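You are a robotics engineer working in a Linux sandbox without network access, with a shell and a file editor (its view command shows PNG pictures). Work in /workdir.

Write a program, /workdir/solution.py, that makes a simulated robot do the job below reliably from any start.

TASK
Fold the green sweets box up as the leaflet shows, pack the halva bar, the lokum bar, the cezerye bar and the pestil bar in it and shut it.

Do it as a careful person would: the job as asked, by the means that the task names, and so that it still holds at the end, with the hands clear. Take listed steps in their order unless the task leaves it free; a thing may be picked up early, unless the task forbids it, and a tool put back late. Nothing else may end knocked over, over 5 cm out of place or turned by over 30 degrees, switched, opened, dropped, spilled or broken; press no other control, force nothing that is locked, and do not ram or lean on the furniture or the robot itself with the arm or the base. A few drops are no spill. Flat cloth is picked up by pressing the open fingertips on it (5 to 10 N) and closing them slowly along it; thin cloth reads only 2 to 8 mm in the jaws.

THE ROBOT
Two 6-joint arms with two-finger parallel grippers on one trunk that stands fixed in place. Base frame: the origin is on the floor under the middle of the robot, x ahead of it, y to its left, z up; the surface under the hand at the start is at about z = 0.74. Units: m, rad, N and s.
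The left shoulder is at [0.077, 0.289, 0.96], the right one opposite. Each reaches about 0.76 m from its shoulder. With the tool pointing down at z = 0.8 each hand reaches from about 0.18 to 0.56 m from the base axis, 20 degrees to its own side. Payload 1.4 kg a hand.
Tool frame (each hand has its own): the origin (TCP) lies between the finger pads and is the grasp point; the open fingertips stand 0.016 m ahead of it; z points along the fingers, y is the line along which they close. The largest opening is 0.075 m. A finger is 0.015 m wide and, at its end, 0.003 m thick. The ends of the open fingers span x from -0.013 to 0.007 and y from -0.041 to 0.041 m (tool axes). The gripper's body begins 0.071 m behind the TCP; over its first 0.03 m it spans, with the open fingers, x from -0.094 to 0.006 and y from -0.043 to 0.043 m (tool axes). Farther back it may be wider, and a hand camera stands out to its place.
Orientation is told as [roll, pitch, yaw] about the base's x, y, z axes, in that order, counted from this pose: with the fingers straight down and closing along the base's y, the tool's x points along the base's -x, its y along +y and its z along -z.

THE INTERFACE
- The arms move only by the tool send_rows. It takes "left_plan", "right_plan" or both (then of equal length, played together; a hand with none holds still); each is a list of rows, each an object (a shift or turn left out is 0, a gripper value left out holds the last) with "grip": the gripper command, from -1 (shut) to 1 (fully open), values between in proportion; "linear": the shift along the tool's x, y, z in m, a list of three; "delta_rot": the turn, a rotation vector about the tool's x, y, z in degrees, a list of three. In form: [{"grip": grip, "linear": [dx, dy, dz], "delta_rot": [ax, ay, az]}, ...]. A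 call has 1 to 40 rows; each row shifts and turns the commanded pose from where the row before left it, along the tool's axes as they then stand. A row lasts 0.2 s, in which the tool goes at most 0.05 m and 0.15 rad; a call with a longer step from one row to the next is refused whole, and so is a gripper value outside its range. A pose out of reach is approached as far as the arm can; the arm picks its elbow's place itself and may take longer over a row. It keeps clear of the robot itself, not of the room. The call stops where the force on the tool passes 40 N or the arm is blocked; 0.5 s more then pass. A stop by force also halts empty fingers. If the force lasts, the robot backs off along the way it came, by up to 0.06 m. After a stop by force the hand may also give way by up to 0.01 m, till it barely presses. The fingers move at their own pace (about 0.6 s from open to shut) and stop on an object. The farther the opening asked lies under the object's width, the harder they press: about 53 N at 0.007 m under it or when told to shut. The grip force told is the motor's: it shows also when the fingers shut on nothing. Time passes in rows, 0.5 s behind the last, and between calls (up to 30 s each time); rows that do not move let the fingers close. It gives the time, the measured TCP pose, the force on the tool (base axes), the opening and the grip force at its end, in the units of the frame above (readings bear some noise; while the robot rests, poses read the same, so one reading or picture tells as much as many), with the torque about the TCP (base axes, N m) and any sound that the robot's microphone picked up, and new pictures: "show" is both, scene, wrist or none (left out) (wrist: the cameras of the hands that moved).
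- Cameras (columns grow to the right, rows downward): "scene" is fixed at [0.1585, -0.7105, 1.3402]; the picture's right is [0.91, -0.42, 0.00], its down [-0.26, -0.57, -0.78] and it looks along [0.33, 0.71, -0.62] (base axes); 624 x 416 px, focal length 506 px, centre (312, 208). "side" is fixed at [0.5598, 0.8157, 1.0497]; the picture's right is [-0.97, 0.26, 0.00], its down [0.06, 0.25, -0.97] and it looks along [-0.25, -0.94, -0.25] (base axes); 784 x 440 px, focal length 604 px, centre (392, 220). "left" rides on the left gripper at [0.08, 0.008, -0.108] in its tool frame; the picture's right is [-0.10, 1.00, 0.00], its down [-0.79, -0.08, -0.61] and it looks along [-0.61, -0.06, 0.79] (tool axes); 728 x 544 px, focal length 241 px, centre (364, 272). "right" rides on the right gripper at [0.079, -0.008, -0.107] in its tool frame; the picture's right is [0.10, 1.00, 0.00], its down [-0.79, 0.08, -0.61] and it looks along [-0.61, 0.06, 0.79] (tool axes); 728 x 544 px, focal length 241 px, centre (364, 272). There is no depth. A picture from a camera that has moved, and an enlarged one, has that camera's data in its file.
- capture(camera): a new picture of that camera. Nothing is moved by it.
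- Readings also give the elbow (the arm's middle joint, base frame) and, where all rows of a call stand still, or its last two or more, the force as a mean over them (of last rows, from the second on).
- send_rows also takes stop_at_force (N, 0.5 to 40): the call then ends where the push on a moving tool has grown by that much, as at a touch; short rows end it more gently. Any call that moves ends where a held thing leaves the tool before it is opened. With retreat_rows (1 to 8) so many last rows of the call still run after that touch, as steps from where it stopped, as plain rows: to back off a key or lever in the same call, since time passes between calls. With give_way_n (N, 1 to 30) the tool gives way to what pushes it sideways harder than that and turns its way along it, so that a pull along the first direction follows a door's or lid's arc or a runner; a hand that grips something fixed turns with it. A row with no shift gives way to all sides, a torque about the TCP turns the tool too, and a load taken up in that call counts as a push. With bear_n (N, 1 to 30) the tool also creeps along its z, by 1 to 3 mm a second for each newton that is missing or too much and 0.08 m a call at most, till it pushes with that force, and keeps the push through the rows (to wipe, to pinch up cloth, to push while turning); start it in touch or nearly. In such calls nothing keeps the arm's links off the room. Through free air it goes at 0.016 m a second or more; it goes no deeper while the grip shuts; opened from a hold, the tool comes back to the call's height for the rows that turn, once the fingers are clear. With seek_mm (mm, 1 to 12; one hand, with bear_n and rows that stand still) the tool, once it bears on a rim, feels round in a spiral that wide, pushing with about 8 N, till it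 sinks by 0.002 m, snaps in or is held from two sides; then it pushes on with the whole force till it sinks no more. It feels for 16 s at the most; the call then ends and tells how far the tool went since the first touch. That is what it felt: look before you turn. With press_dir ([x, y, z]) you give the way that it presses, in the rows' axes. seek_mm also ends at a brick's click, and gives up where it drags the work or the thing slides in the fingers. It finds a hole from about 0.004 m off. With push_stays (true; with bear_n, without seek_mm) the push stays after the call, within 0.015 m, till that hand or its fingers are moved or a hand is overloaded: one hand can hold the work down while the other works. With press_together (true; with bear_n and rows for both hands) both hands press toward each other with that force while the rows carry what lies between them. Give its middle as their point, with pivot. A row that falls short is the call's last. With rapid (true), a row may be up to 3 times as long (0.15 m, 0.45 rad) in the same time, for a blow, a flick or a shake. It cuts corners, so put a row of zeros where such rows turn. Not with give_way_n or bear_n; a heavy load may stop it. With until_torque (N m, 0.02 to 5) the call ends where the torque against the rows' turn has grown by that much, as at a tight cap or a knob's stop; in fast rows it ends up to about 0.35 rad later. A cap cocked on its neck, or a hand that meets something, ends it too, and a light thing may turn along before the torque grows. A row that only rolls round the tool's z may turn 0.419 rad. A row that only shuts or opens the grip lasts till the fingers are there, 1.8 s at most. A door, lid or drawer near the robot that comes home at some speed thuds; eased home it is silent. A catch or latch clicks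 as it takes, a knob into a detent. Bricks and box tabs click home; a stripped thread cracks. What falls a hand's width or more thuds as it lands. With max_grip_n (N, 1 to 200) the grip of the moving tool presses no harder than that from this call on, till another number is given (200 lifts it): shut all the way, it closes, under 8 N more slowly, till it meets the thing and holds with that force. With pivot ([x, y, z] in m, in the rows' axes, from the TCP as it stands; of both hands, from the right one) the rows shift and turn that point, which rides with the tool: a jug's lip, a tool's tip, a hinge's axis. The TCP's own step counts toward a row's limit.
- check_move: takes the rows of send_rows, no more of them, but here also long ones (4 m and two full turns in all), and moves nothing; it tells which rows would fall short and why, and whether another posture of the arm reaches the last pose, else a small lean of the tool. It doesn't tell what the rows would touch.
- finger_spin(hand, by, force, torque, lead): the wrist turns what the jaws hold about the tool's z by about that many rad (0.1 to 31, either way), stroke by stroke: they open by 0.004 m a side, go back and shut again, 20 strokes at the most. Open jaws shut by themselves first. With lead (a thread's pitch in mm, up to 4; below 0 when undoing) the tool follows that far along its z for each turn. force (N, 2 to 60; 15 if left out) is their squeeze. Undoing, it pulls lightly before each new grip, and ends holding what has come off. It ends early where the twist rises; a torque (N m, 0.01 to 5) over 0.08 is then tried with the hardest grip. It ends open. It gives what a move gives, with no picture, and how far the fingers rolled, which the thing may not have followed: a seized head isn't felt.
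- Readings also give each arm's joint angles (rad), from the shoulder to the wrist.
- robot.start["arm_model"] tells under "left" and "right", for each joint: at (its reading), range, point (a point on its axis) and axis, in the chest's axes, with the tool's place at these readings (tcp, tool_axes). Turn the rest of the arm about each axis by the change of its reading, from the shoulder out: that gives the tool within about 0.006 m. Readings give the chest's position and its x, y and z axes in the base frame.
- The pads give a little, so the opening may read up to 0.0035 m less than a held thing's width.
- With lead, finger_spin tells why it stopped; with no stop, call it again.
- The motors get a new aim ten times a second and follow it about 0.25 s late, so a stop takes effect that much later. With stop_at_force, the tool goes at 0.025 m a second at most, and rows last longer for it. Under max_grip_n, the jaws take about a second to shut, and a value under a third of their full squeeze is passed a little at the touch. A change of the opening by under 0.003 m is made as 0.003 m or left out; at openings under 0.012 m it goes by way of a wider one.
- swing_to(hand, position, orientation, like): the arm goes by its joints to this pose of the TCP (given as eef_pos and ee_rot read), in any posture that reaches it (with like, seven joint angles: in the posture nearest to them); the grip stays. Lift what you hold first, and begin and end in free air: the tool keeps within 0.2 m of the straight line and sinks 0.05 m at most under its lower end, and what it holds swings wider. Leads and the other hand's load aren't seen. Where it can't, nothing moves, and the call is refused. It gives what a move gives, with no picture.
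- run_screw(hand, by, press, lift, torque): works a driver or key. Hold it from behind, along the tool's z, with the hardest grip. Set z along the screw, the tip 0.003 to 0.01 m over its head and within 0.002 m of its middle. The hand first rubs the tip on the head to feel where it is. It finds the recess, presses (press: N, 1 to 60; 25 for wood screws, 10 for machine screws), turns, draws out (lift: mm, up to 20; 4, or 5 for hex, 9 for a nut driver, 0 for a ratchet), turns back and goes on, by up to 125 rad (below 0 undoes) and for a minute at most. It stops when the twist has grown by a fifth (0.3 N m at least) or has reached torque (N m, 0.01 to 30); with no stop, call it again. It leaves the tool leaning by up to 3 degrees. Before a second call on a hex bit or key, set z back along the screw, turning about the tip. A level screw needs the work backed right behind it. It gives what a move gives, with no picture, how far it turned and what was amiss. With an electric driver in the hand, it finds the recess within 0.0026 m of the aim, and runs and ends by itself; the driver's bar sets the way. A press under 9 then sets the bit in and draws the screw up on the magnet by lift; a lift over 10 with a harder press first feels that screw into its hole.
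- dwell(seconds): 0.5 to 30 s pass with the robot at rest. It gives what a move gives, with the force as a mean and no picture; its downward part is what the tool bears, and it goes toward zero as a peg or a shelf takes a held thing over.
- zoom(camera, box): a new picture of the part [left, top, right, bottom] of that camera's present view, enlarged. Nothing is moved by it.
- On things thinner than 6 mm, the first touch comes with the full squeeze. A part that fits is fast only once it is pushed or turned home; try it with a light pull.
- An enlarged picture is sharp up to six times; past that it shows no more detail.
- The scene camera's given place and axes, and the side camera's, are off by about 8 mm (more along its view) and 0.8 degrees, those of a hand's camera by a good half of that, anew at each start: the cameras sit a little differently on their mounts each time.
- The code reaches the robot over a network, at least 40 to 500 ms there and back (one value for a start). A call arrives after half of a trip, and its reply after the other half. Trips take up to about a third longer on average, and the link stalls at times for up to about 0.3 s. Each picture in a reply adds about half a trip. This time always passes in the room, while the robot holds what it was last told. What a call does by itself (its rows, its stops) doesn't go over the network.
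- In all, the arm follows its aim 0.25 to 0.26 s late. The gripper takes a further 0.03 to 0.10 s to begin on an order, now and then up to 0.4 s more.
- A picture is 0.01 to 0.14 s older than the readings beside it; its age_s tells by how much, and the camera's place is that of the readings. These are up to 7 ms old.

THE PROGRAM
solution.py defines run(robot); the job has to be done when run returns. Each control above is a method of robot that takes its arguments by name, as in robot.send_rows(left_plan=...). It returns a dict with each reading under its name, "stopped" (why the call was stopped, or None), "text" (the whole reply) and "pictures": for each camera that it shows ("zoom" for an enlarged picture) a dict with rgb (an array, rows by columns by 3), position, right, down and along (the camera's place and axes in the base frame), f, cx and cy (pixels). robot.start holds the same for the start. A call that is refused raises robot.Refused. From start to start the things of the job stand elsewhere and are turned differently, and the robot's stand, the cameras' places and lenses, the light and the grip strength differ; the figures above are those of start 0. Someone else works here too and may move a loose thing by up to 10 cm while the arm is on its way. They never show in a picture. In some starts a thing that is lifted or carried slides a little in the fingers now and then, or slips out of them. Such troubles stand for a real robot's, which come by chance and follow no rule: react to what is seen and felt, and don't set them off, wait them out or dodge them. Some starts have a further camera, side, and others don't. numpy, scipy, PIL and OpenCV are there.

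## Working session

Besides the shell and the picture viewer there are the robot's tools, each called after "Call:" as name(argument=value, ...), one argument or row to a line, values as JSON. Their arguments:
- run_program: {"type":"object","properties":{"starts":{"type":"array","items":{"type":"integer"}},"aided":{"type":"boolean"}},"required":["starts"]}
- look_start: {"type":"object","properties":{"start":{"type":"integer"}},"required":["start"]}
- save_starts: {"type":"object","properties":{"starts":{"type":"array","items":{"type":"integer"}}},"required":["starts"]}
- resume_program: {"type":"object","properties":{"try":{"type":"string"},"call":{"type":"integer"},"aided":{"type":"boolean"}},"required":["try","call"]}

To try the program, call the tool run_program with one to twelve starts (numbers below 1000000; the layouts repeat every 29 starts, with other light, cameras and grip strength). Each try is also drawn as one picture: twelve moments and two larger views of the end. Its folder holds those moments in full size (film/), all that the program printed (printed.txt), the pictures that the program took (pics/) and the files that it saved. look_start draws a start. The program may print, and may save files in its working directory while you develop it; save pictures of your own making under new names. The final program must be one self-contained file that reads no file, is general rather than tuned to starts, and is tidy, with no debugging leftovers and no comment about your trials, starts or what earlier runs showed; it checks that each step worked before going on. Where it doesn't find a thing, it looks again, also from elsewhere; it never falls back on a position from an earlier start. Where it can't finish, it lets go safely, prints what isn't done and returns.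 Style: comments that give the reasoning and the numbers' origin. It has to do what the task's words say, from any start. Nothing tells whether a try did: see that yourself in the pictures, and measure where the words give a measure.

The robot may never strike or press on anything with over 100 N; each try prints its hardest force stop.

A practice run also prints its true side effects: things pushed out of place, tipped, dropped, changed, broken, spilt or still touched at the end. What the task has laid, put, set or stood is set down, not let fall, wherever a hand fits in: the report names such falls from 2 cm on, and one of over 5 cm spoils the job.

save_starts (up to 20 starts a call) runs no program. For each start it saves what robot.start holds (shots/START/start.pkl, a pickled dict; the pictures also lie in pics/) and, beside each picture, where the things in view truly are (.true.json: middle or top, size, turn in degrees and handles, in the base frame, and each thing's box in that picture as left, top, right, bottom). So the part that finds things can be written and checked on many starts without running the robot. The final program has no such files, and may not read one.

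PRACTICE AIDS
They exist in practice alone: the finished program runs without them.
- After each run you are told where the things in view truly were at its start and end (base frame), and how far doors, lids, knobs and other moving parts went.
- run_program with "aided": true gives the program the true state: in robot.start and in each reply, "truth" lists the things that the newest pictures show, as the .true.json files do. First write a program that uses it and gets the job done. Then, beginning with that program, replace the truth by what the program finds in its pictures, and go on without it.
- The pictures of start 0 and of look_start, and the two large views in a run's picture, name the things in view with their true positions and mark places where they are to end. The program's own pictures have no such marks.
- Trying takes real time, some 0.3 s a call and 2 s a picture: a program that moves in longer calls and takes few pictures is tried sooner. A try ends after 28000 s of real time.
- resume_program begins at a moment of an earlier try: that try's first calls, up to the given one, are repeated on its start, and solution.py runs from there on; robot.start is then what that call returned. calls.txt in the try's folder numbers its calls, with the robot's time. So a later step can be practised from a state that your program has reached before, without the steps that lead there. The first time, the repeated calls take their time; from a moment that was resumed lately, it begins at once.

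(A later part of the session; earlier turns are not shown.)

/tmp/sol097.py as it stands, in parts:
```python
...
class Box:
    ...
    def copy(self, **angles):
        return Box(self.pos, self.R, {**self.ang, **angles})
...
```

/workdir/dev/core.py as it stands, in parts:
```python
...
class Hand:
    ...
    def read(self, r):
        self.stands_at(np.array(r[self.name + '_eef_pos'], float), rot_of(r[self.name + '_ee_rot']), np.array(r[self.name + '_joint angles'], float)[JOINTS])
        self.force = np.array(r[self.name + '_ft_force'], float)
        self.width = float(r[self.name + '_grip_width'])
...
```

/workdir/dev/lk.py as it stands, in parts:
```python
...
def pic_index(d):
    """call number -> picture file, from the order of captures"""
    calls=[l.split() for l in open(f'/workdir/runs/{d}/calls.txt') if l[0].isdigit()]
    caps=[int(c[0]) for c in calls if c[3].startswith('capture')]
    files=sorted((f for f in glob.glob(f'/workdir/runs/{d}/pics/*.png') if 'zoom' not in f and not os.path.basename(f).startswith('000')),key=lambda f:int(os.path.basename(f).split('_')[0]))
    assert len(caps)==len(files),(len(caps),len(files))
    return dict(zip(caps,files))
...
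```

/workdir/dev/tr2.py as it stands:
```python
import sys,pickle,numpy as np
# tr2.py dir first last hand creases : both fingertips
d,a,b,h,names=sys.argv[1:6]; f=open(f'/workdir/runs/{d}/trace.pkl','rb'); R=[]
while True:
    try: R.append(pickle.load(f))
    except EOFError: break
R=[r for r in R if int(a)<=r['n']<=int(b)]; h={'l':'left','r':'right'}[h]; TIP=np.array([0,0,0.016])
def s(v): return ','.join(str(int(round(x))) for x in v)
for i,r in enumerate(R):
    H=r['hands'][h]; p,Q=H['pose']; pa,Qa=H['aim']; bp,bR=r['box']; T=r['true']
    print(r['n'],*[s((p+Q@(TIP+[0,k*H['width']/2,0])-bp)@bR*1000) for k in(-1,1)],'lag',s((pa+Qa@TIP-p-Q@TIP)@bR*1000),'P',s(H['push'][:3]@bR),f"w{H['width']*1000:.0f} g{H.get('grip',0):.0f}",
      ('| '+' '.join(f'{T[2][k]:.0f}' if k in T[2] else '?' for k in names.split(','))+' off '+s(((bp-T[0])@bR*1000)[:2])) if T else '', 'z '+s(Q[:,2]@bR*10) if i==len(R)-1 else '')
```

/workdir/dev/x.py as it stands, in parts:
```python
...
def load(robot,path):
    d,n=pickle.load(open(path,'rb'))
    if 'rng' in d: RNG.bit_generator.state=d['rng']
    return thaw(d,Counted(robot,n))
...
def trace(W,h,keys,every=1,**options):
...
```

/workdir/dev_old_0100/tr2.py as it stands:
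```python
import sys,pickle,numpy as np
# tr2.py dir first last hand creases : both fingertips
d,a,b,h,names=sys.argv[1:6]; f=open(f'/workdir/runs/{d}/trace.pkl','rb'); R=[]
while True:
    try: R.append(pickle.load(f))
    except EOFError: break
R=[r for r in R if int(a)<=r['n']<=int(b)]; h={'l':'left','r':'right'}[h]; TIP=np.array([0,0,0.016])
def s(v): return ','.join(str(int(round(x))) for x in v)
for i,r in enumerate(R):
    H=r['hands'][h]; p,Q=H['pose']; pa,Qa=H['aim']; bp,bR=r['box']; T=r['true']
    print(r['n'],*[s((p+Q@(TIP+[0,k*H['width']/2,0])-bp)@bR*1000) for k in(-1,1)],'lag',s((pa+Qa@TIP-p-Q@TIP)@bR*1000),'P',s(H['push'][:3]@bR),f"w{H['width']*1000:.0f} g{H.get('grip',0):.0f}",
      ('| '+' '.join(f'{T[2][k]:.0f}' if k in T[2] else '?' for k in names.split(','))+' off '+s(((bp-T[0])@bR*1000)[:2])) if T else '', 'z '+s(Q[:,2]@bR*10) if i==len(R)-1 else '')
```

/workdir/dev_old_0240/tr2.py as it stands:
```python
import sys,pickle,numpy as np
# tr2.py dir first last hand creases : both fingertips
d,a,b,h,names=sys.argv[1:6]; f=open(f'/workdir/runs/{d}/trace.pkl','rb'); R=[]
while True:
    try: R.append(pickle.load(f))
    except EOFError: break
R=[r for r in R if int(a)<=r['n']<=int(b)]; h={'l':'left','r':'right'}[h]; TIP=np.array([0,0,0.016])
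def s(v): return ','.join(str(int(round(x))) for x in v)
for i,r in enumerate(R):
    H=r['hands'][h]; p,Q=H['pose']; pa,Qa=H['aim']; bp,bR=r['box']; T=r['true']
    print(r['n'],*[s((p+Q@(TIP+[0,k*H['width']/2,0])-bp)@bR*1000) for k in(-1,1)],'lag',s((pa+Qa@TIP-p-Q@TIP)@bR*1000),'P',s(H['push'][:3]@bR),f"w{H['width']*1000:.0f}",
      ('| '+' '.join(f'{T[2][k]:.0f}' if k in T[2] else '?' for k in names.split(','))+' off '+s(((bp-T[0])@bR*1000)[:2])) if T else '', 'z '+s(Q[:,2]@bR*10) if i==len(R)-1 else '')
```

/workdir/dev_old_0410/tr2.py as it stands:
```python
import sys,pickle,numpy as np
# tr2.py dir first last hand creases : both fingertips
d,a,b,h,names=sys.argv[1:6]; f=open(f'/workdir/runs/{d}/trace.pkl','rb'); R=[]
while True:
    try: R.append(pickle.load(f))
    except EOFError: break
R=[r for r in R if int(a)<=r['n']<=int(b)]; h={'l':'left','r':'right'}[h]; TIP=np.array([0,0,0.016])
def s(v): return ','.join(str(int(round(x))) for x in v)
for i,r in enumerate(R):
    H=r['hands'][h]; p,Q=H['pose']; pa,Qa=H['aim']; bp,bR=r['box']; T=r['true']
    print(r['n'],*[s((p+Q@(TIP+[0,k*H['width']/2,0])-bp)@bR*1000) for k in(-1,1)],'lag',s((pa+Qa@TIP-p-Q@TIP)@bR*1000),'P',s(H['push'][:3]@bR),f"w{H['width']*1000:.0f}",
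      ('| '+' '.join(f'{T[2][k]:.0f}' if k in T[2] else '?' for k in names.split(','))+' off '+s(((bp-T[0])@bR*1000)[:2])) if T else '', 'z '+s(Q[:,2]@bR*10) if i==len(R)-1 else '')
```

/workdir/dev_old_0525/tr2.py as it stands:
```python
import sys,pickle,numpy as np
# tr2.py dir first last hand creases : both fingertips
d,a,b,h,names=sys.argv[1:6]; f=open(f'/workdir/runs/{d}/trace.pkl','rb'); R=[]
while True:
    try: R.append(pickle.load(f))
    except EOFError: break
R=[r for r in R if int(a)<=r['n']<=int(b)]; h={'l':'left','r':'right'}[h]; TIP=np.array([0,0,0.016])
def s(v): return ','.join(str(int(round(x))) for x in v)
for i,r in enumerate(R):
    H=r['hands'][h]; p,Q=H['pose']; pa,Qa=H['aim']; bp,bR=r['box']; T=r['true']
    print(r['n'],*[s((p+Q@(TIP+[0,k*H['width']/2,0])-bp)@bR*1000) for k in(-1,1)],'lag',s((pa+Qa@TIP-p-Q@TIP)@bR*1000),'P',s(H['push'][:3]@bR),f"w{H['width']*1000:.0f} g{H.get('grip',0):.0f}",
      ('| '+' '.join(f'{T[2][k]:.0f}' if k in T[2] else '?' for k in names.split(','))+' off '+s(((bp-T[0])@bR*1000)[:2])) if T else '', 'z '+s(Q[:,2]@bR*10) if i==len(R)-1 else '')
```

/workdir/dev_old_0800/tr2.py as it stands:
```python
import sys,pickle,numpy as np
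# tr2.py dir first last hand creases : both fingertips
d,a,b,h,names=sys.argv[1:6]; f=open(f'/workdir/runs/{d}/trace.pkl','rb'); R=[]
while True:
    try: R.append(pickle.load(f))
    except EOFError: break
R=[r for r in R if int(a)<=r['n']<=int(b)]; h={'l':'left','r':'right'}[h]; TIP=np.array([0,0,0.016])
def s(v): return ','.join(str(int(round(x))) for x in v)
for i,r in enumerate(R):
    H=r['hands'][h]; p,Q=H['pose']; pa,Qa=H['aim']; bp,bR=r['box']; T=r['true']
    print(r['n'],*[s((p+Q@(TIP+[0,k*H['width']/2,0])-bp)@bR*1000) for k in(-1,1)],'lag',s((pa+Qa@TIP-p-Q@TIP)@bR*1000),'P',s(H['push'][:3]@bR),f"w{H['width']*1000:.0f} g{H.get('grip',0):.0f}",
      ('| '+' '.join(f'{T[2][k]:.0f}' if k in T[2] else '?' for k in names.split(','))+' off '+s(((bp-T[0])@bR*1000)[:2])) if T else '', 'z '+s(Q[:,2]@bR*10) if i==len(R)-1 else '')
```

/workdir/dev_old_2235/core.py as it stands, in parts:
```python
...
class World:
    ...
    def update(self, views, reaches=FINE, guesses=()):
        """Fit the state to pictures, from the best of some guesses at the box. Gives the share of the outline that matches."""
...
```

```bash
cd /workdir; python3 dev/st.py 101_start108,101_start110 ' (roll|curl|front|seat|side. up|inner)' | cut -c1-220; python3 dev/st.py 101_start111 ' (halva|lokum)' | cut -c1-260
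```

```text
== 101_start108
506 side+ upright #1: l1.12 > side+ 87
525 side- upright #1: l1.16 > side- 83
543 inner edge #1: r0.91 > inner 7 top 7 !top 7/1 inner 7/16
560 front #1: r0.75 > front 33 inner 32 top 15 !top 15/2 inner 32/45
605 roll #1: S r1.21 r1.01 STOP <CLICKS 0> > fear+ 88 front 53 inner 94 side+ 91 top 95 !top 95/37 inner 94/78 fear- 94/87
687 inner edge #2: N-9 <TROUBLE out of reach> > inner 68 top 43 !top 43/37 inner 68/78 fear- 93/87
695 roll #2: r0.88 STOP <CLICKS 0> > inner 55 !top 44/20 inner 55/78
753 roll #3: r0.6 <CLICKS 0> >  !top 44/20 inner 54/78
807 roll #4: S r1.11 r0.97 STOP <CLICKS 0> > fear- 87 inner 36 side+ 84 top 64 !top 64/22 inner 36/78
897 roll #5: r0.66 <CLICKS 0> > inner 65 top 36 !top 36/20 inner 65/78
960 roll #6: r0.55 <CLICKS 0> > fear+ 95 top 31 !top 31/19 inner 68/78
1014 roll #7: S r1.18 RESYNC r0.46 RESYNC STOP <CLICKS 0> > fear+ 89 inner 73 top 25
1094 roll #8: r0.07 STOP <CLICKS 0> <GIVE UP the step "roll" has failed again and again> > fear+ 94 !top 24/17 inner 71/78
== 101_start110
364 side- upright #1: l1.06 > side- 83
384 inner edge #1: l0.93 > 
398 inner edge #2: l0.78 > 
413 inner edge #3: S l1.09 l0.85 > inner 13 top 6
449 side+ upright #1: l1.18 > side+ 81
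467 front #1: l0.88 > front 46 inner 29 top 14 !top 14/8
509 roll #1: l1.02 STOP <CLICKS 0> > fear+ 94 front 59 inner 89 top 18 !front 59/53 top 18/39 inner 89/70 fear+ 94/85
576 roll #2: l0.89 <CLICKS 0> > fear+ 83 fear- 85 front 54 inner 66 top 26
637 side+ upright #2: r1.12 > side+ 80 !top 29/23 inner 60/70
655 roll #3: l0.63 STOP <CLICKS 0> > fear+ 88 fear- 94 inner 77 !top 30/39
716 roll #4: S r1.04 l0.79 <CLICKS 0> > fear- 87 inner 68 top 23
797 roll #5: l0.43 <CLICKS 0> > 
852 roll #6: l0.12 <CLICKS 0> > fear+ 84 inner 36 top 68 !top 68/39 inner 36/72
904 roll #7: S l1.09 l0.64 <CLICKS 0> > fear+ 90 inner 63 top 26 !top 26/17 inner 63/73
996 roll #8: l0.34 STOP <CLICKS 2> > fear+ -60 fear- 97 front 89 inner 93 side+ 89 top 85 !fear- 97/90
== 101_start111
1279 halva #1: l1.02 <PACK halva 60 left 0 0 0 0.068> <near [-17,67,0] -7 0.8> <laid [[-190,331],[-113,368]]> <TROUBLE the halva bar has moved> > 
1291 halva #2: l1.02 <PACK halva 60 left 0 0 0 0.068> <near [1,-0,0] 0 0.86> <grip 31.7 6.9> <grip 31.7 6.7> <laid [[57,-38],[58,47]]> > 
1324 lokum #1: l1.09 <PACK lokum 20 left -8 0 0 0.068> <near [6,105,0] 11 0.45> <TROUBLE the lokum bar has moved> > 
1334 lokum #2: <bar lokum [544,-291] 0.29> <bar lokum [559,-281] 0.28> <bar lokum [558,-298] 0.27> <bar lokum [158,47] 0.33> <TROUBLE the lokum bar was not found> > 
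1364 lokum #3: <bar lokum [541,-286] 0.3> <bar lokum [563,-281] 0.28> <bar lokum [547,-277] 0.27> <bar lokum [159,50] 0.35> <TROUBLE the lokum bar was not found> > 
1392 lokum #4: <bar lokum [542,-287] 0.29> <bar lokum [560,-281] 0.28> <bar lokum [548,-277] 0.27> <bar lokum [159,50] 0.35> <TROUBLE the lokum bar was not found> > 
1420 lokum #5: <bar lokum [546,-289] 0.3> <bar lokum [563,-282] 0.28> <bar lokum [529,-283] 0.26> <bar lokum [159,52] 0.35> <TROUBLE the lokum bar was not found> > 
1448 lokum #6: <bar lokum [540,-284] 0.29> <bar lokum [563,-281] 0.28> <bar lokum [545,-283] 0.27> <bar lokum [159,48] 0.35> <TROUBLE the lokum bar was not found> > 
1476 lokum #7: <bar lokum [546,-288] 0.29> <bar lokum [549,-281] 0.28> <bar lokum [531,-281] 0.26> <bar lokum [159,51] 0.34> <TROUBLE the lokum bar was not found> > 
1504 lokum #8: <bar lokum [546,-288] 0.29> <bar lokum [564,-281] 0.28> <bar lokum [532,-281] 0.26> <bar lokum [159,47] 0.35> <TROUBLE the lokum bar was not found> <GIVE UP the step "lokum" has failed again and again> > 
```

```bash
cd /workdir; python3 dev/st.py 101_start111 | cut -c1-150 | head -36; grep -n 'bar lokum\|SLIDE' runs/101_start111/log.txt | head -12
```

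```text
== 101_start111
12 side- edge #1: r1.05 > side- 19
25 side- #1: l0.76 > bear- -16 fear- -18 side- 83
77 side+ edge #1: r1.08 MOVED <TROUBLE the box has moved> > fear- -11
92 side- #2: l1.01 > bear- -27 fear- -27 side- 80
124 side+ edge #2: r0.89 MOVED > side+ 7
145 side- #3: r1.0 > side- 84
176 side+ edge #3: S r1.18 r0.99 MOVED > bear- -29 side+ 15
215 side+ #1: r0.68 > bear+ -31 fear+ -32 side+ 85
269 fear+ #1: r0.93 > fear+ 87 side+ 80
310 fear- #1: r1.0 MOVED > fear- 56
364 fear- #2: r0.92 > fear- 77 side- 81
402 fear- #3: r0.94 > fear- 93
432 bear+ #1: l0.78 > bear+ 86
481 bear- #1: S r1.18 l0.96 > bear- 92
552 side+ upright #1: r1.04 > side+ 86
571 side- upright #1: r1.18 > side- 86
588 inner edge #1: r0.91 > inner 8 top 9
603 front #1: r0.89 STOP BAIL0.0 > front 3 inner 14 top 4
624 front #2: r0.88 MOVED > front 11
660 front #3: r0.9 > front 51 inner 4 top 20 !top 20/9 inner 4/18
708 curl #1: r1.04 > inner 29 top 8 !top 8/22 inner 29/19
740 roll #1: S l1.16 r1.01 <CLICKS 0> > inner 66 side+ 82 top 25 !top 25/36 inner 66/55
822 roll #2: r0.86 STOP <CLICKS 2> > front 89 inner 87 side+ 86 top 90
878 flap edge #1: l1.04 MOVED <TROUBLE the box has moved> > side+ 90
892 flap edge #2: l1.0 BAIL33.3 > 
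909 flap edge #3: l0.72 BAIL43.5 > 
927 flap edge #4: S l1.21 l0.96 > flap 23
967 flap #1: l0.9 > flap 70
1009 bear+ #2: S l1.18 l0.91 > bear+ 94
1067 wing+ edge #1: S l1.18 l1.2 MOVED > wing+ 13
1107 wing+ #1: l0.8 > wing+ 90
1157 wing- edge #1: S l1.18 l0.96 > wing+ 86 wing- 21
1196 wing- #1: l0.92 > wing- 84
1245 wing- #2: l0.98 > wing- 90
1279 halva #1: l1.02 <PACK halva 60 left 0 0 0 0.068> <near [-17,67,0] -7 0.8> <laid [[-190,331],[-113,368]]> <TROUBLE the halva bar has moved> > 
8:  bar lokum [278.0, 180.0] 0.79
51:SLIDE 0.47 [-0.029 -0.072 11.879]
97:SLIDE -9 [0.056 0.083 4.203]
150:SLIDE -9 [-0.08  -0.036 -9.498]
197:SLIDE 0.4 [ 0.011  0.003 41.777]
214:SLIDE -9 [-0.009 -0.054 31.653]
228:SLIDE -9 [  0.013  -0.013 -47.142]
248:SLIDE -9 [  0.008  -0.009 -46.01 ]
300:  bar lokum [544.0, -291.0] 0.29
303:  bar lokum [559.0, -281.0] 0.28
306:  bar lokum [558.0, -298.0] 0.27
309:  bar lokum [158.0, 47.0] 0.33
```

View /workdir/runs/101_start111/film.png

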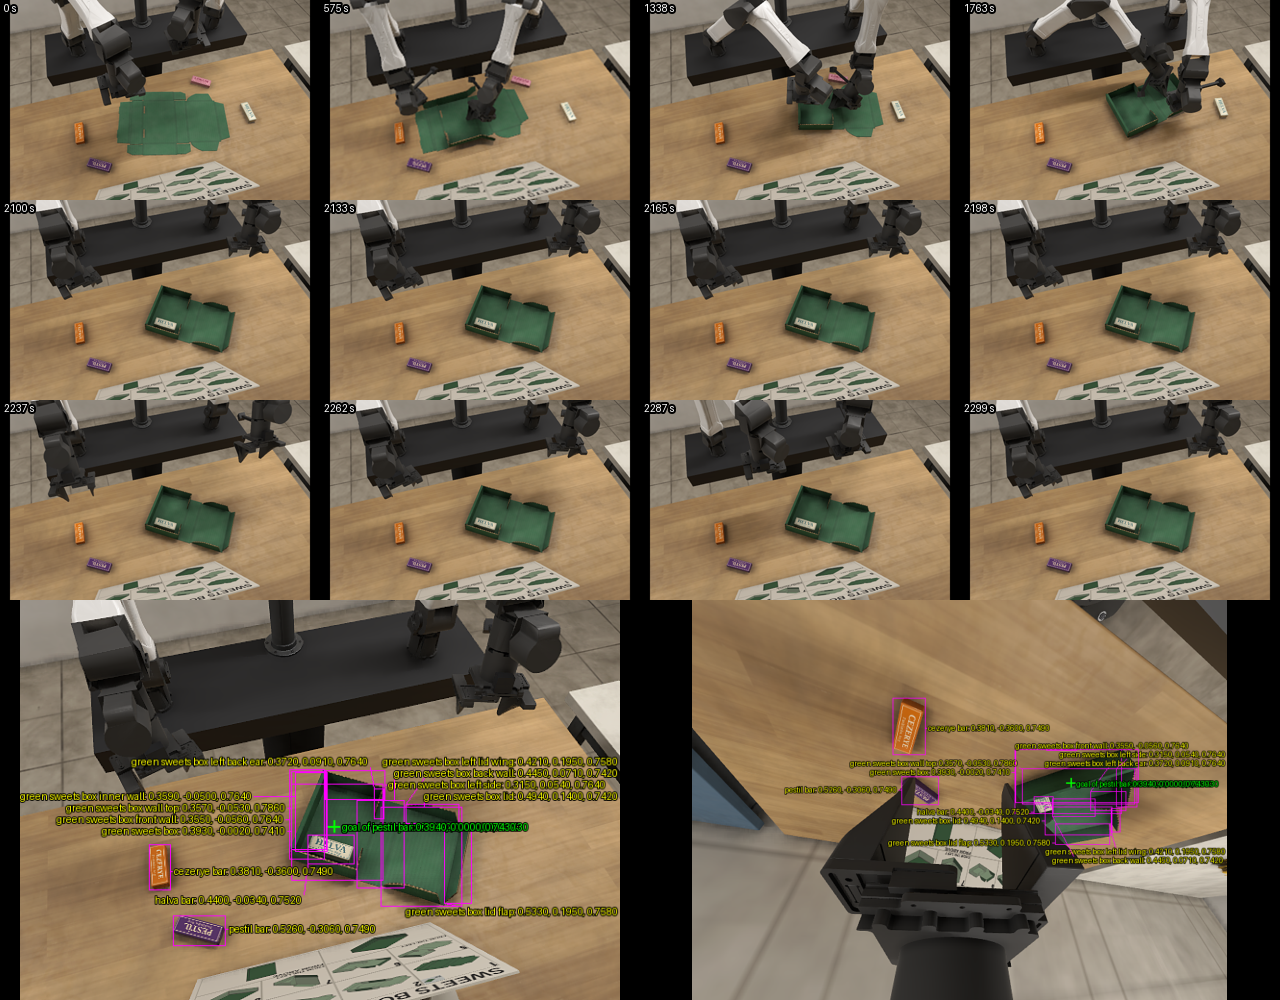

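```bash
cd /workdir; cat > /tmp/a6.py <<'E'
import sys; sys.argv=['x']
exec(open('/workdir/dev/lk.py').read())
d='101_start111'; idx=pic_index(d); ims=[]
ns=[n for n in sorted(idx) if 'scene' in idx[n] and 420<n<1280]
print(ns)
for n in ns:
    im=cv2.imread(idx[n])[40:300,130:480].copy(); cv2.putText(im,str(n),(5,20),0,0.7,(0,0,255),2); ims.append(cv2.resize(im,None,fx=0.8,fy=0.8))
while len(ims)%5: ims.append(0*ims[0])
cv2.imwrite('/tmp/a1.png',np.vstack([np.hstack(ims[i:i+5]) for i in range(0,len(ims),5)]))
E
python3 /tmp/a6.py
```

```text
[431, 480, 504, 551, 570, 587, 602, 623, 659, 707, 739, 764, 821, 877, 885, 891, 908, 926, 949, 966, 1008, 1033, 1066, 1089, 1106, 1156, 1181, 1195, 1244, 1278]
```

View /tmp/a1.png

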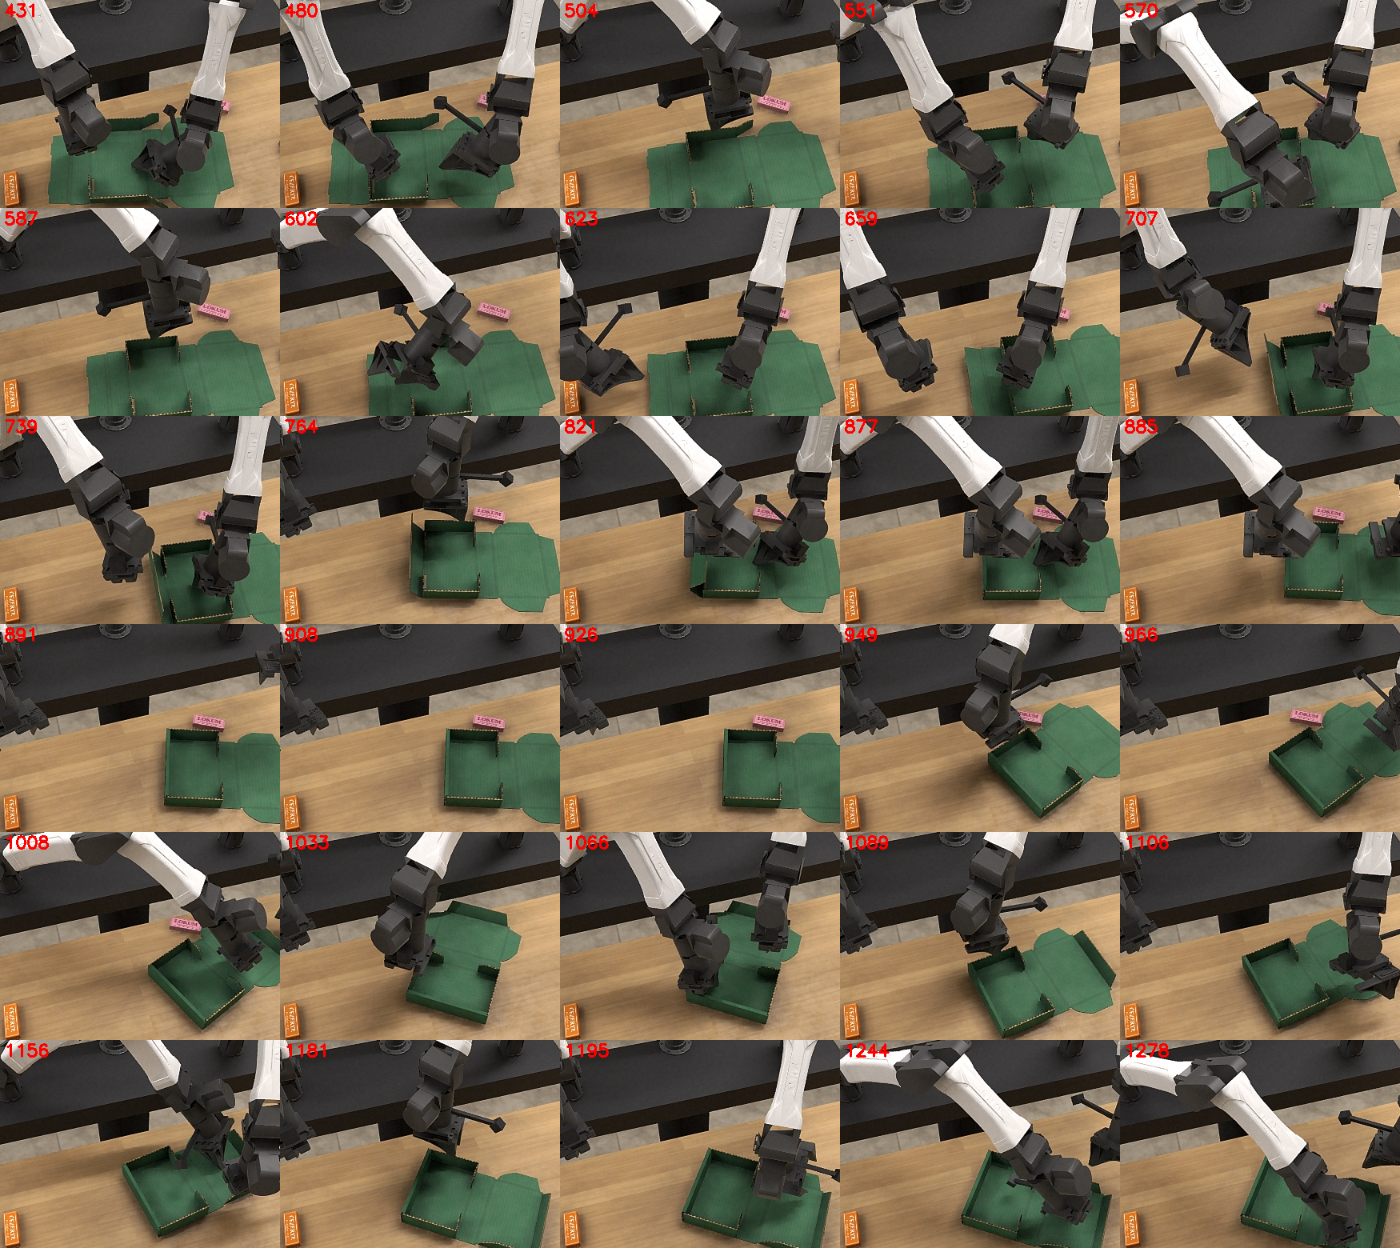

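```bash
cd /workdir; awk '/STEP roll #1/{p=1} /STEP roll #4/{p=0} p' runs/101_start108/log.txt | grep -vE '^look|SEARCH|SCAN' | cut -c1-150; python3 dev/tr2.py 101_start108 640 683 r front,top,inner | cut -c1-130
```

```text
STEP roll #1 call 605 t 942 real 1614 cpu 186
SLIDE -9 [ -0.022  -0.012 -38.341]
READY right 63 1.21
  now [364.0, -28.0] 1 front 33 top 15 inner 30 side+ 87 fear+ 94 bear+ 91 side- 83 fear- 92 bear- 92
READY right 52 1.01
STOP stopped in row 2 (right hand): the held thing left the tool; the comma [[-0.3, 1.3, 3.0], [0.0, -0.2, 0.6]]
STOP stopped in row 2 (right hand): the held thing left the tool; the comma [[-0.2, 0.7, 3.3], [-0.6, 0.0, 0.6]]
   pinch 11.2
   press 69.7
   leave 69.7
CLICKS 0
  now [366.0, -30.0] 1 front 53 top 95 inner 94 side+ 91 fear+ 88 bear+ 91 side- 84 fear- 94 bear- 91
STEP inner edge #2 call 687 t 1052 real 1781 cpu 202
READY None None -9
TROUBLE out of reach
  now [366.0, -29.0] 1 front 54 top 43 inner 68 side+ 88 fear+ 87 bear+ 93 side- 85 fear- 93 bear- 92
STEP roll #2 call 695 t 1074 real 1815 cpu 210
READY right 52 0.88
STOP stopped in row 2 (right hand): the held thing left the tool; the comma [[0.3, 1.4, 3.0], [0.2, -0.7, 1.4]]
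   pinch 34.2
   unbend 61.9
   leave 70.8
CLICKS 0
  now [366.0, -30.0] 1 front 51 top 44 inner 55 side+ 91 fear+ 87 bear+ 93 side- 83 fear- 94 bear- 90
STEP roll #3 call 753 t 1144 real 1929 cpu 215
READY right 40 0.6
   pinch 28.0
   unbend 62.7
   leave 68.6
CLICKS 0
  now [366.0, -31.0] 1 front 52 top 44 inner 54 side+ 90 fear+ 86 bear+ 92 side- 83 fear- 94 bear- 90
640 -53,-154,37 -53,-124,53 lag -1,0,2 P 0,0,0 w34 g0 | 34 1 45 off 1,-10 
641 -49,-144,40 -49,-115,57 lag -5,-3,-2 P 0,1,0 w33 g0 | 37 2 46 off 1,-10 
642 -52,-140,41 -52,-111,57 lag -1,1,3 P 0,1,0 w33 g0 | 41 2 47 off 1,-11 
643 -55,-129,46 -55,-100,62 lag 2,0,3 P 0,1,0 w33 g0 | 50 2 48 off 1,-11 
644 -49,-116,54 -48,-88,71 lag -5,-4,-3 P 0,1,1 w33 g0 | 58 3 52 off 1,-11 
645 -51,-113,52 -51,-82,70 lag -2,1,1 P -1,1,0 w36 g0 | 59 5 59 off 1,-11 
646 -55,-105,52 -55,-72,71 lag 2,1,0 P -1,1,0 w39 g0 | 65 5 61 off 1,-10 
647 -55,-99,50 -55,-62,72 lag 2,1,-1 P -1,1,0 w42 g0 | 71 6 62 off 1,-10 
648 -55,-94,47 -55,-58,68 lag 2,1,-1 P -1,1,-1 w42 g0 | 73 6 68 off 1,-10 
649 -55,-93,43 -54,-54,66 lag 1,2,-2 P 0,1,-1 w45 g0 | 74 8 73 off 1,-10 
650 -54,-89,40 -54,-50,63 lag 2,1,-2 P 0,2,-2 w45 g0 | 76 8 76 off 1,-10 
651 -54,-86,35 -54,-47,58 lag 1,0,-2 P 0,2,-3 w45 g1 | 78 10 83 off 1,-10 
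652 -54,-83,30 -54,-44,53 lag 1,-1,-1 P 0,1,-3 w45 g1 | 81 10 90 off 1,-10 
653 -54,-80,28 -54,-41,51 lag 1,-2,-2 P 0,1,-3 w45 g1 | 85 10 91 off 1,-10 
654 -54,-75,25 -54,-40,45 lag 0,-2,-1 P 0,1,-4 w41 g1 | 86 10 101 off 1,-10 
655 -53,-72,24 -52,-42,41 lag -1,0,-2 P 0,0,-4 w34 g1 | 84 11 108 off 1,-10 
656 -52,-70,20 -52,-43,36 lag -1,1,-1 P 0,0,-5 w31 g2 | 86 10 118 off 1,-10 
657 -52,-69,14 -52,-44,29 lag 0,1,3 P 0,0,-5 w30 g2 | 89 10 128 off 1,-10 
658 -52,-69,13 -52,-45,25 lag -1,1,2 P 0,0,-5 w27 g2 | 90 10 133 off 1,-10 
659 -54,-66,16 -54,-43,25 lag -1,0,0 P 0,0,-5 w24 g5 | 90 13 134 off 3,-12 
660 -52,-67,17 -53,-45,26 lag -1,0,-1 P 0,0,-5 w24 g5 | 90 13 134 off 1,-10 
661 -53,-66,16 -53,-46,23 lag -1,0,0 P 0,0,-5 w21 g5 | 90 21 132 off 3,-12 
662 -52,-68,16 -52,-48,23 lag -1,0,0 P 0,0,-5 w21 g6 | 90 21 132 off 1,-10 
663 -52,-68,20 -52,-53,21 lag -1,1,-2 P 0,0,0 w15 g21 | 91 35 130 off 1,-10 
664 -52,-68,20 -52,-55,20 lag -1,-1,-2 P 0,0,0 w13 g20 | 91 41 128 off 1,-10 
665 -52,-68,21 -52,-57,20 lag -1,-1,-3 P 0,0,0 w11 g22 | 91 47 126 off 1,-10 
666 -51,-68,19 -51,-57,18 lag -2,-1,0 P 0,0,0 w11 g12 | 91 50 124 off 1,-10 
667 -53,-68,20 -53,-57,19 lag -1,-1,-2 P 0,0,0 w11 g10 | 91 53 122 off 1,-10 
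668 -52,-68,20 -52,-58,20 lag -1,0,-2 P 0,0,0 w10 g10 | 91 55 122 off 1,-10 
669 -52,-69,20 -52,-58,19 lag -1,0,-4 P 0,0,-4 w10 g10 | 91 56 121 off 0,-10 
670 -52,-69,18 -52,-59,18 lag -1,0,-5 P 0,0,-9 w10 g9 | 91 58 120 off 0,-10 
671 -52,-68,17 -52,-58,17 lag -2,-1,-6 P 0,0,-14 w10 g10 | 91 59 120 off 0,-10 
672 -52,-68,16 -52,-59,15 lag -1,-1,-6 P 0,0,-20 w10 g10 | 90 61 119 off 0,-10 
673 -52,-74,18 -52,-56,17 lag -1,1,-8 P 0,0,-20 w18 g0 | 90 70 107 off 0,-10 
674 -55,-75,15 -55,-57,14 lag 2,2,-4 P 0,0,-26 w18 g0 | 90 70 107 off 0,-10 
675 -57,-75,13 -57,-57,12 lag 4,2,-3 P 0,0,-31 w18 g0 | 90 70 107 off 0,-10 
676 -53,-74,18 -53,-55,17 lag -1,0,-9 P 0,0,-12 w18 g0 | 90 70 107 off 0,-10 
677 -52,-71,22 -51,-52,21 lag -2,-3,-12 P 0,0,-2 w18 g0 | 89 60 105 off 0,-10 
678 -51,-71,23 -51,-52,22 lag -2,-3,-12 P 0,0,0 w19 g2 | 89 59 105 off 0,-10 
679 -51,-86,21 -51,-41,18 lag -2,0,-7 P 0,0,0 w45 g0 | 88 56 96 off 0,-10 
680 -52,-96,28 -52,-26,25 lag -1,-2,-5 P 0,0,0 w70 g0 | 59 37 78 off 0,-10 
681 -47,-97,46 -47,-28,42 lag -7,0,0 P 0,0,0 w70 g0 | 52 37 78 off 0,-10 
682 -49,-96,61 -49,-26,58 lag -4,3,5 P 0,0,0 w70 g0 | 52 37 78 off 0,-10 
683 -50,-90,82 -50,-21,81 lag -3,2,3 P 0,0,0 w70 g0 | 52 37 78 off 0,-10 z -3,0,-10
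```

```bash
cd /workdir; for r in 101 100 097; do for d in runs/${r}_start*; do python3 - $d <<'E'
import sys,re,pickle
d=sys.argv[1]; L=open(d+'/log.txt').read(); R=[]; f=open(d+'/trace.pkl','rb')
while True:
    try: R.append(pickle.load(f))
    except EOFError: break
S=re.findall(r'STEP (.*?) call (\d+)(.*?)(?=STEP|\Z)',L,re.S); o=[]
def tr(n):
    v={}
    for r in R:
        if r['n']<=n and r['true']: v.update(r['true'][2])
    return '/'.join(f'{v.get(k,-99):.0f}' for k in('top','inner'))
for i,(name,n,b) in enumerate(S):
    if name.startswith('roll'):
        p=re.findall(r'(pinch|unbend|press) ([\d.]+)',b); c=re.findall(r'CLICKS (\d)',b)
        o.append(f"{tr(int(n))}:"+(f"{float(p[0][1]):.0f}{p[1][0][0] if len(p)>1 else ''}" if p else 'x')+('+' if c and c[0]!='0' else ''))
print(d[5:].replace('_start','/'),' '.join(o))
E
done; done
```

```text
101/108 2/45:11p 37/78:34u 20/78:28u 20/78:20u 22/78:36u 20/78:32u 19/78:36u 22/78:39u
101/109 4/34:9p+
101/110 8/24:8p 39/70:29u 23/70:9p 39/72:28u 19/72:28u 22/72:9p 39/72:34u 17/73:9p+
101/111 22/19:18u 36/55:9p+
101/112 14/27:9p+
101/113 23/22:x 23/22:19u 42/55:9p+
101/114 7/36:9p 38/73:30u 21/73:26u 20/73:9p+
101/115 1/41:9p+
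101/116 6/43:9p+
101/117 22/21:15u 25/60:9p 36/68:9p 37/68:28u 20/68:9p+
101/118 8/36:9p+
101/119 9/34:9p+
100/101 4/40:9p+
100/104 11/30:8p+
100/106 6/41:9p+
100/107 5/39:9p+
100/61 4/38:9p+
100/62 7/28:9p+
100/66 9/34:10p+
100/87 5/34:9p+
100/89 2/43:8p+
100/94 1/36:9p+
100/96 2/31:9p 39/75:9p 39/75:28u 22/75:8p 45/72:30u 24/75:9p+
100/97 16/27:x 16/27:17u 33/56:9p+
097/59 9/33:9p+
097/61 5/37:9p 43/74:32u 31/74:9p 42/73:31u 24/74:9p+
097/62 14/22:19u 34/57:9p+
097/63 5/27:9p+
097/64 9/33:10p+
097/66 
097/69 4/18:0p
097/70 9/27:8p+
097/71 13/28:8p+
097/73 8/36:9p+
097/74 2/41:9p+
097/76 6/35:9p+
```

```bash
cd /workdir; ls dev; wc -l dev/*.py | tail -80; cat dev/mk.sh; cat /tmp/sub.py
```

```text
base.py
cal20.pkl
core.py
dbg.py
e1.py
e10.py
e11.py
e12.py
e13.py
e14.py
e15.py
e16.py
e17.py
e18.py
e19.py
e2.py
e20.py
e21.py
e22.py
e23.py
e24.py
e25.py
e26.py
e27.py
e28.py
e29.py
e3.py
e30.py
e31.py
e32.py
e33.py
e34.py
e35.py
e36.py
e37.py
e38.py
e39.py
e4.py
e40.py
e41.py
e42.py
e43.py
e44.py
e45.py
e46.py
e47.py
e48.py
e49.py
e5.py
e50.py
e51.py
e52.py
e53.py
e54.py
e55.py
e56.py
e57.py
e58.py
e59.py
e6.py
e60.py
e61.py
e62.py
e7.py
e8.py
e9.py
eye.py
f1.py
f2.py
f3.py
f4.py
f5.py
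feas.py
fold.py
full.py
job.py
kin.py
last.sh
lay.pkl
lay.py
lg.sh
lk.py
mk.sh
model.py
mont.py
off.py
oldfit.py
outl.py
plan.py
probe.pkl
probe2.pkl
rect.py
res.py
sc.py
sc2.py
sc3.py
see.py
sl.sh
st.py
sum.py
t1.py
t10.py
t11.py
t12.py
t2.py
t3.py
t4.py
t5.py
t6.py
t7.py
t8.py
t9.py
tk.py
tr.py
tr2.py
tv.py
x.py
     7 dev/e34.py
     6 dev/e35.py
     4 dev/e36.py
    12 dev/e37.py
    12 dev/e38.py
     9 dev/e39.py
    22 dev/e4.py
     3 dev/e40.py
     4 dev/e41.py
     3 dev/e42.py
    10 dev/e43.py
    24 dev/e44.py
    17 dev/e45.py
    24 dev/e46.py
     8 dev/e47.py
    14 dev/e48.py
    21 dev/e49.py
    14 dev/e5.py
    20 dev/e50.py
     6 dev/e51.py
     8 dev/e52.py
    17 dev/e53.py
     5 dev/e54.py
    10 dev/e55.py
    31 dev/e56.py
    22 dev/e57.py
     9 dev/e58.py
    11 dev/e59.py
    18 dev/e6.py
     9 dev/e60.py
    12 dev/e61.py
    19 dev/e62.py
    26 dev/e7.py
    38 dev/e8.py
    35 dev/e9.py
    41 dev/eye.py
    10 dev/f1.py
    18 dev/f2.py
    13 dev/f3.py
     9 dev/f4.py
     9 dev/f5.py
    39 dev/feas.py
   543 dev/fold.py
     7 dev/full.py
   501 dev/job.py
   115 dev/kin.py
    14 dev/lay.py
    33 dev/lk.py
   203 dev/model.py
    14 dev/mont.py
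    53 dev/off.py
    52 dev/oldfit.py
    22 dev/outl.py
   246 dev/plan.py
    24 dev/rect.py
    15 dev/res.py
    25 dev/sc.py
    30 dev/sc2.py
    21 dev/sc3.py
   244 dev/see.py
    23 dev/st.py
     6 dev/sum.py
    14 dev/t1.py
    18 dev/t10.py
    15 dev/t11.py
    19 dev/t12.py
    16 dev/t2.py
    12 dev/t3.py
    44 dev/t4.py
    11 dev/t5.py
    28 dev/t6.py
    20 dev/t7.py
    19 dev/t8.py
    24 dev/t9.py
    17 dev/tk.py
    13 dev/tr.py
    12 dev/tr2.py
    15 dev/tv.py
    85 dev/x.py
  4139 total
#!/bin/bash
cd /workdir; cat dev/base.py dev/model.py dev/kin.py dev/core.py dev/plan.py dev/eye.py dev/see.py dev/fold.py dev/job.py dev/dbg.py dev/x.py "$@" > /workdir/solution.py
def sub(f,a,b,n=1):
    f='/workdir/dev/'+f; s=open(f).read(); assert s.count(a)>=1,(f,a); open(f,'w').write(s.replace(a,b) if n==0 else s.replace(a,b,n))
def between_(f,a,b,new):
    f='/workdir/dev/'+f; s=open(f).read(); i=s.index(a); j=s.index(b,i) if b else len(s); open(f,'w').write(s[:i]+new+s[j:])
```

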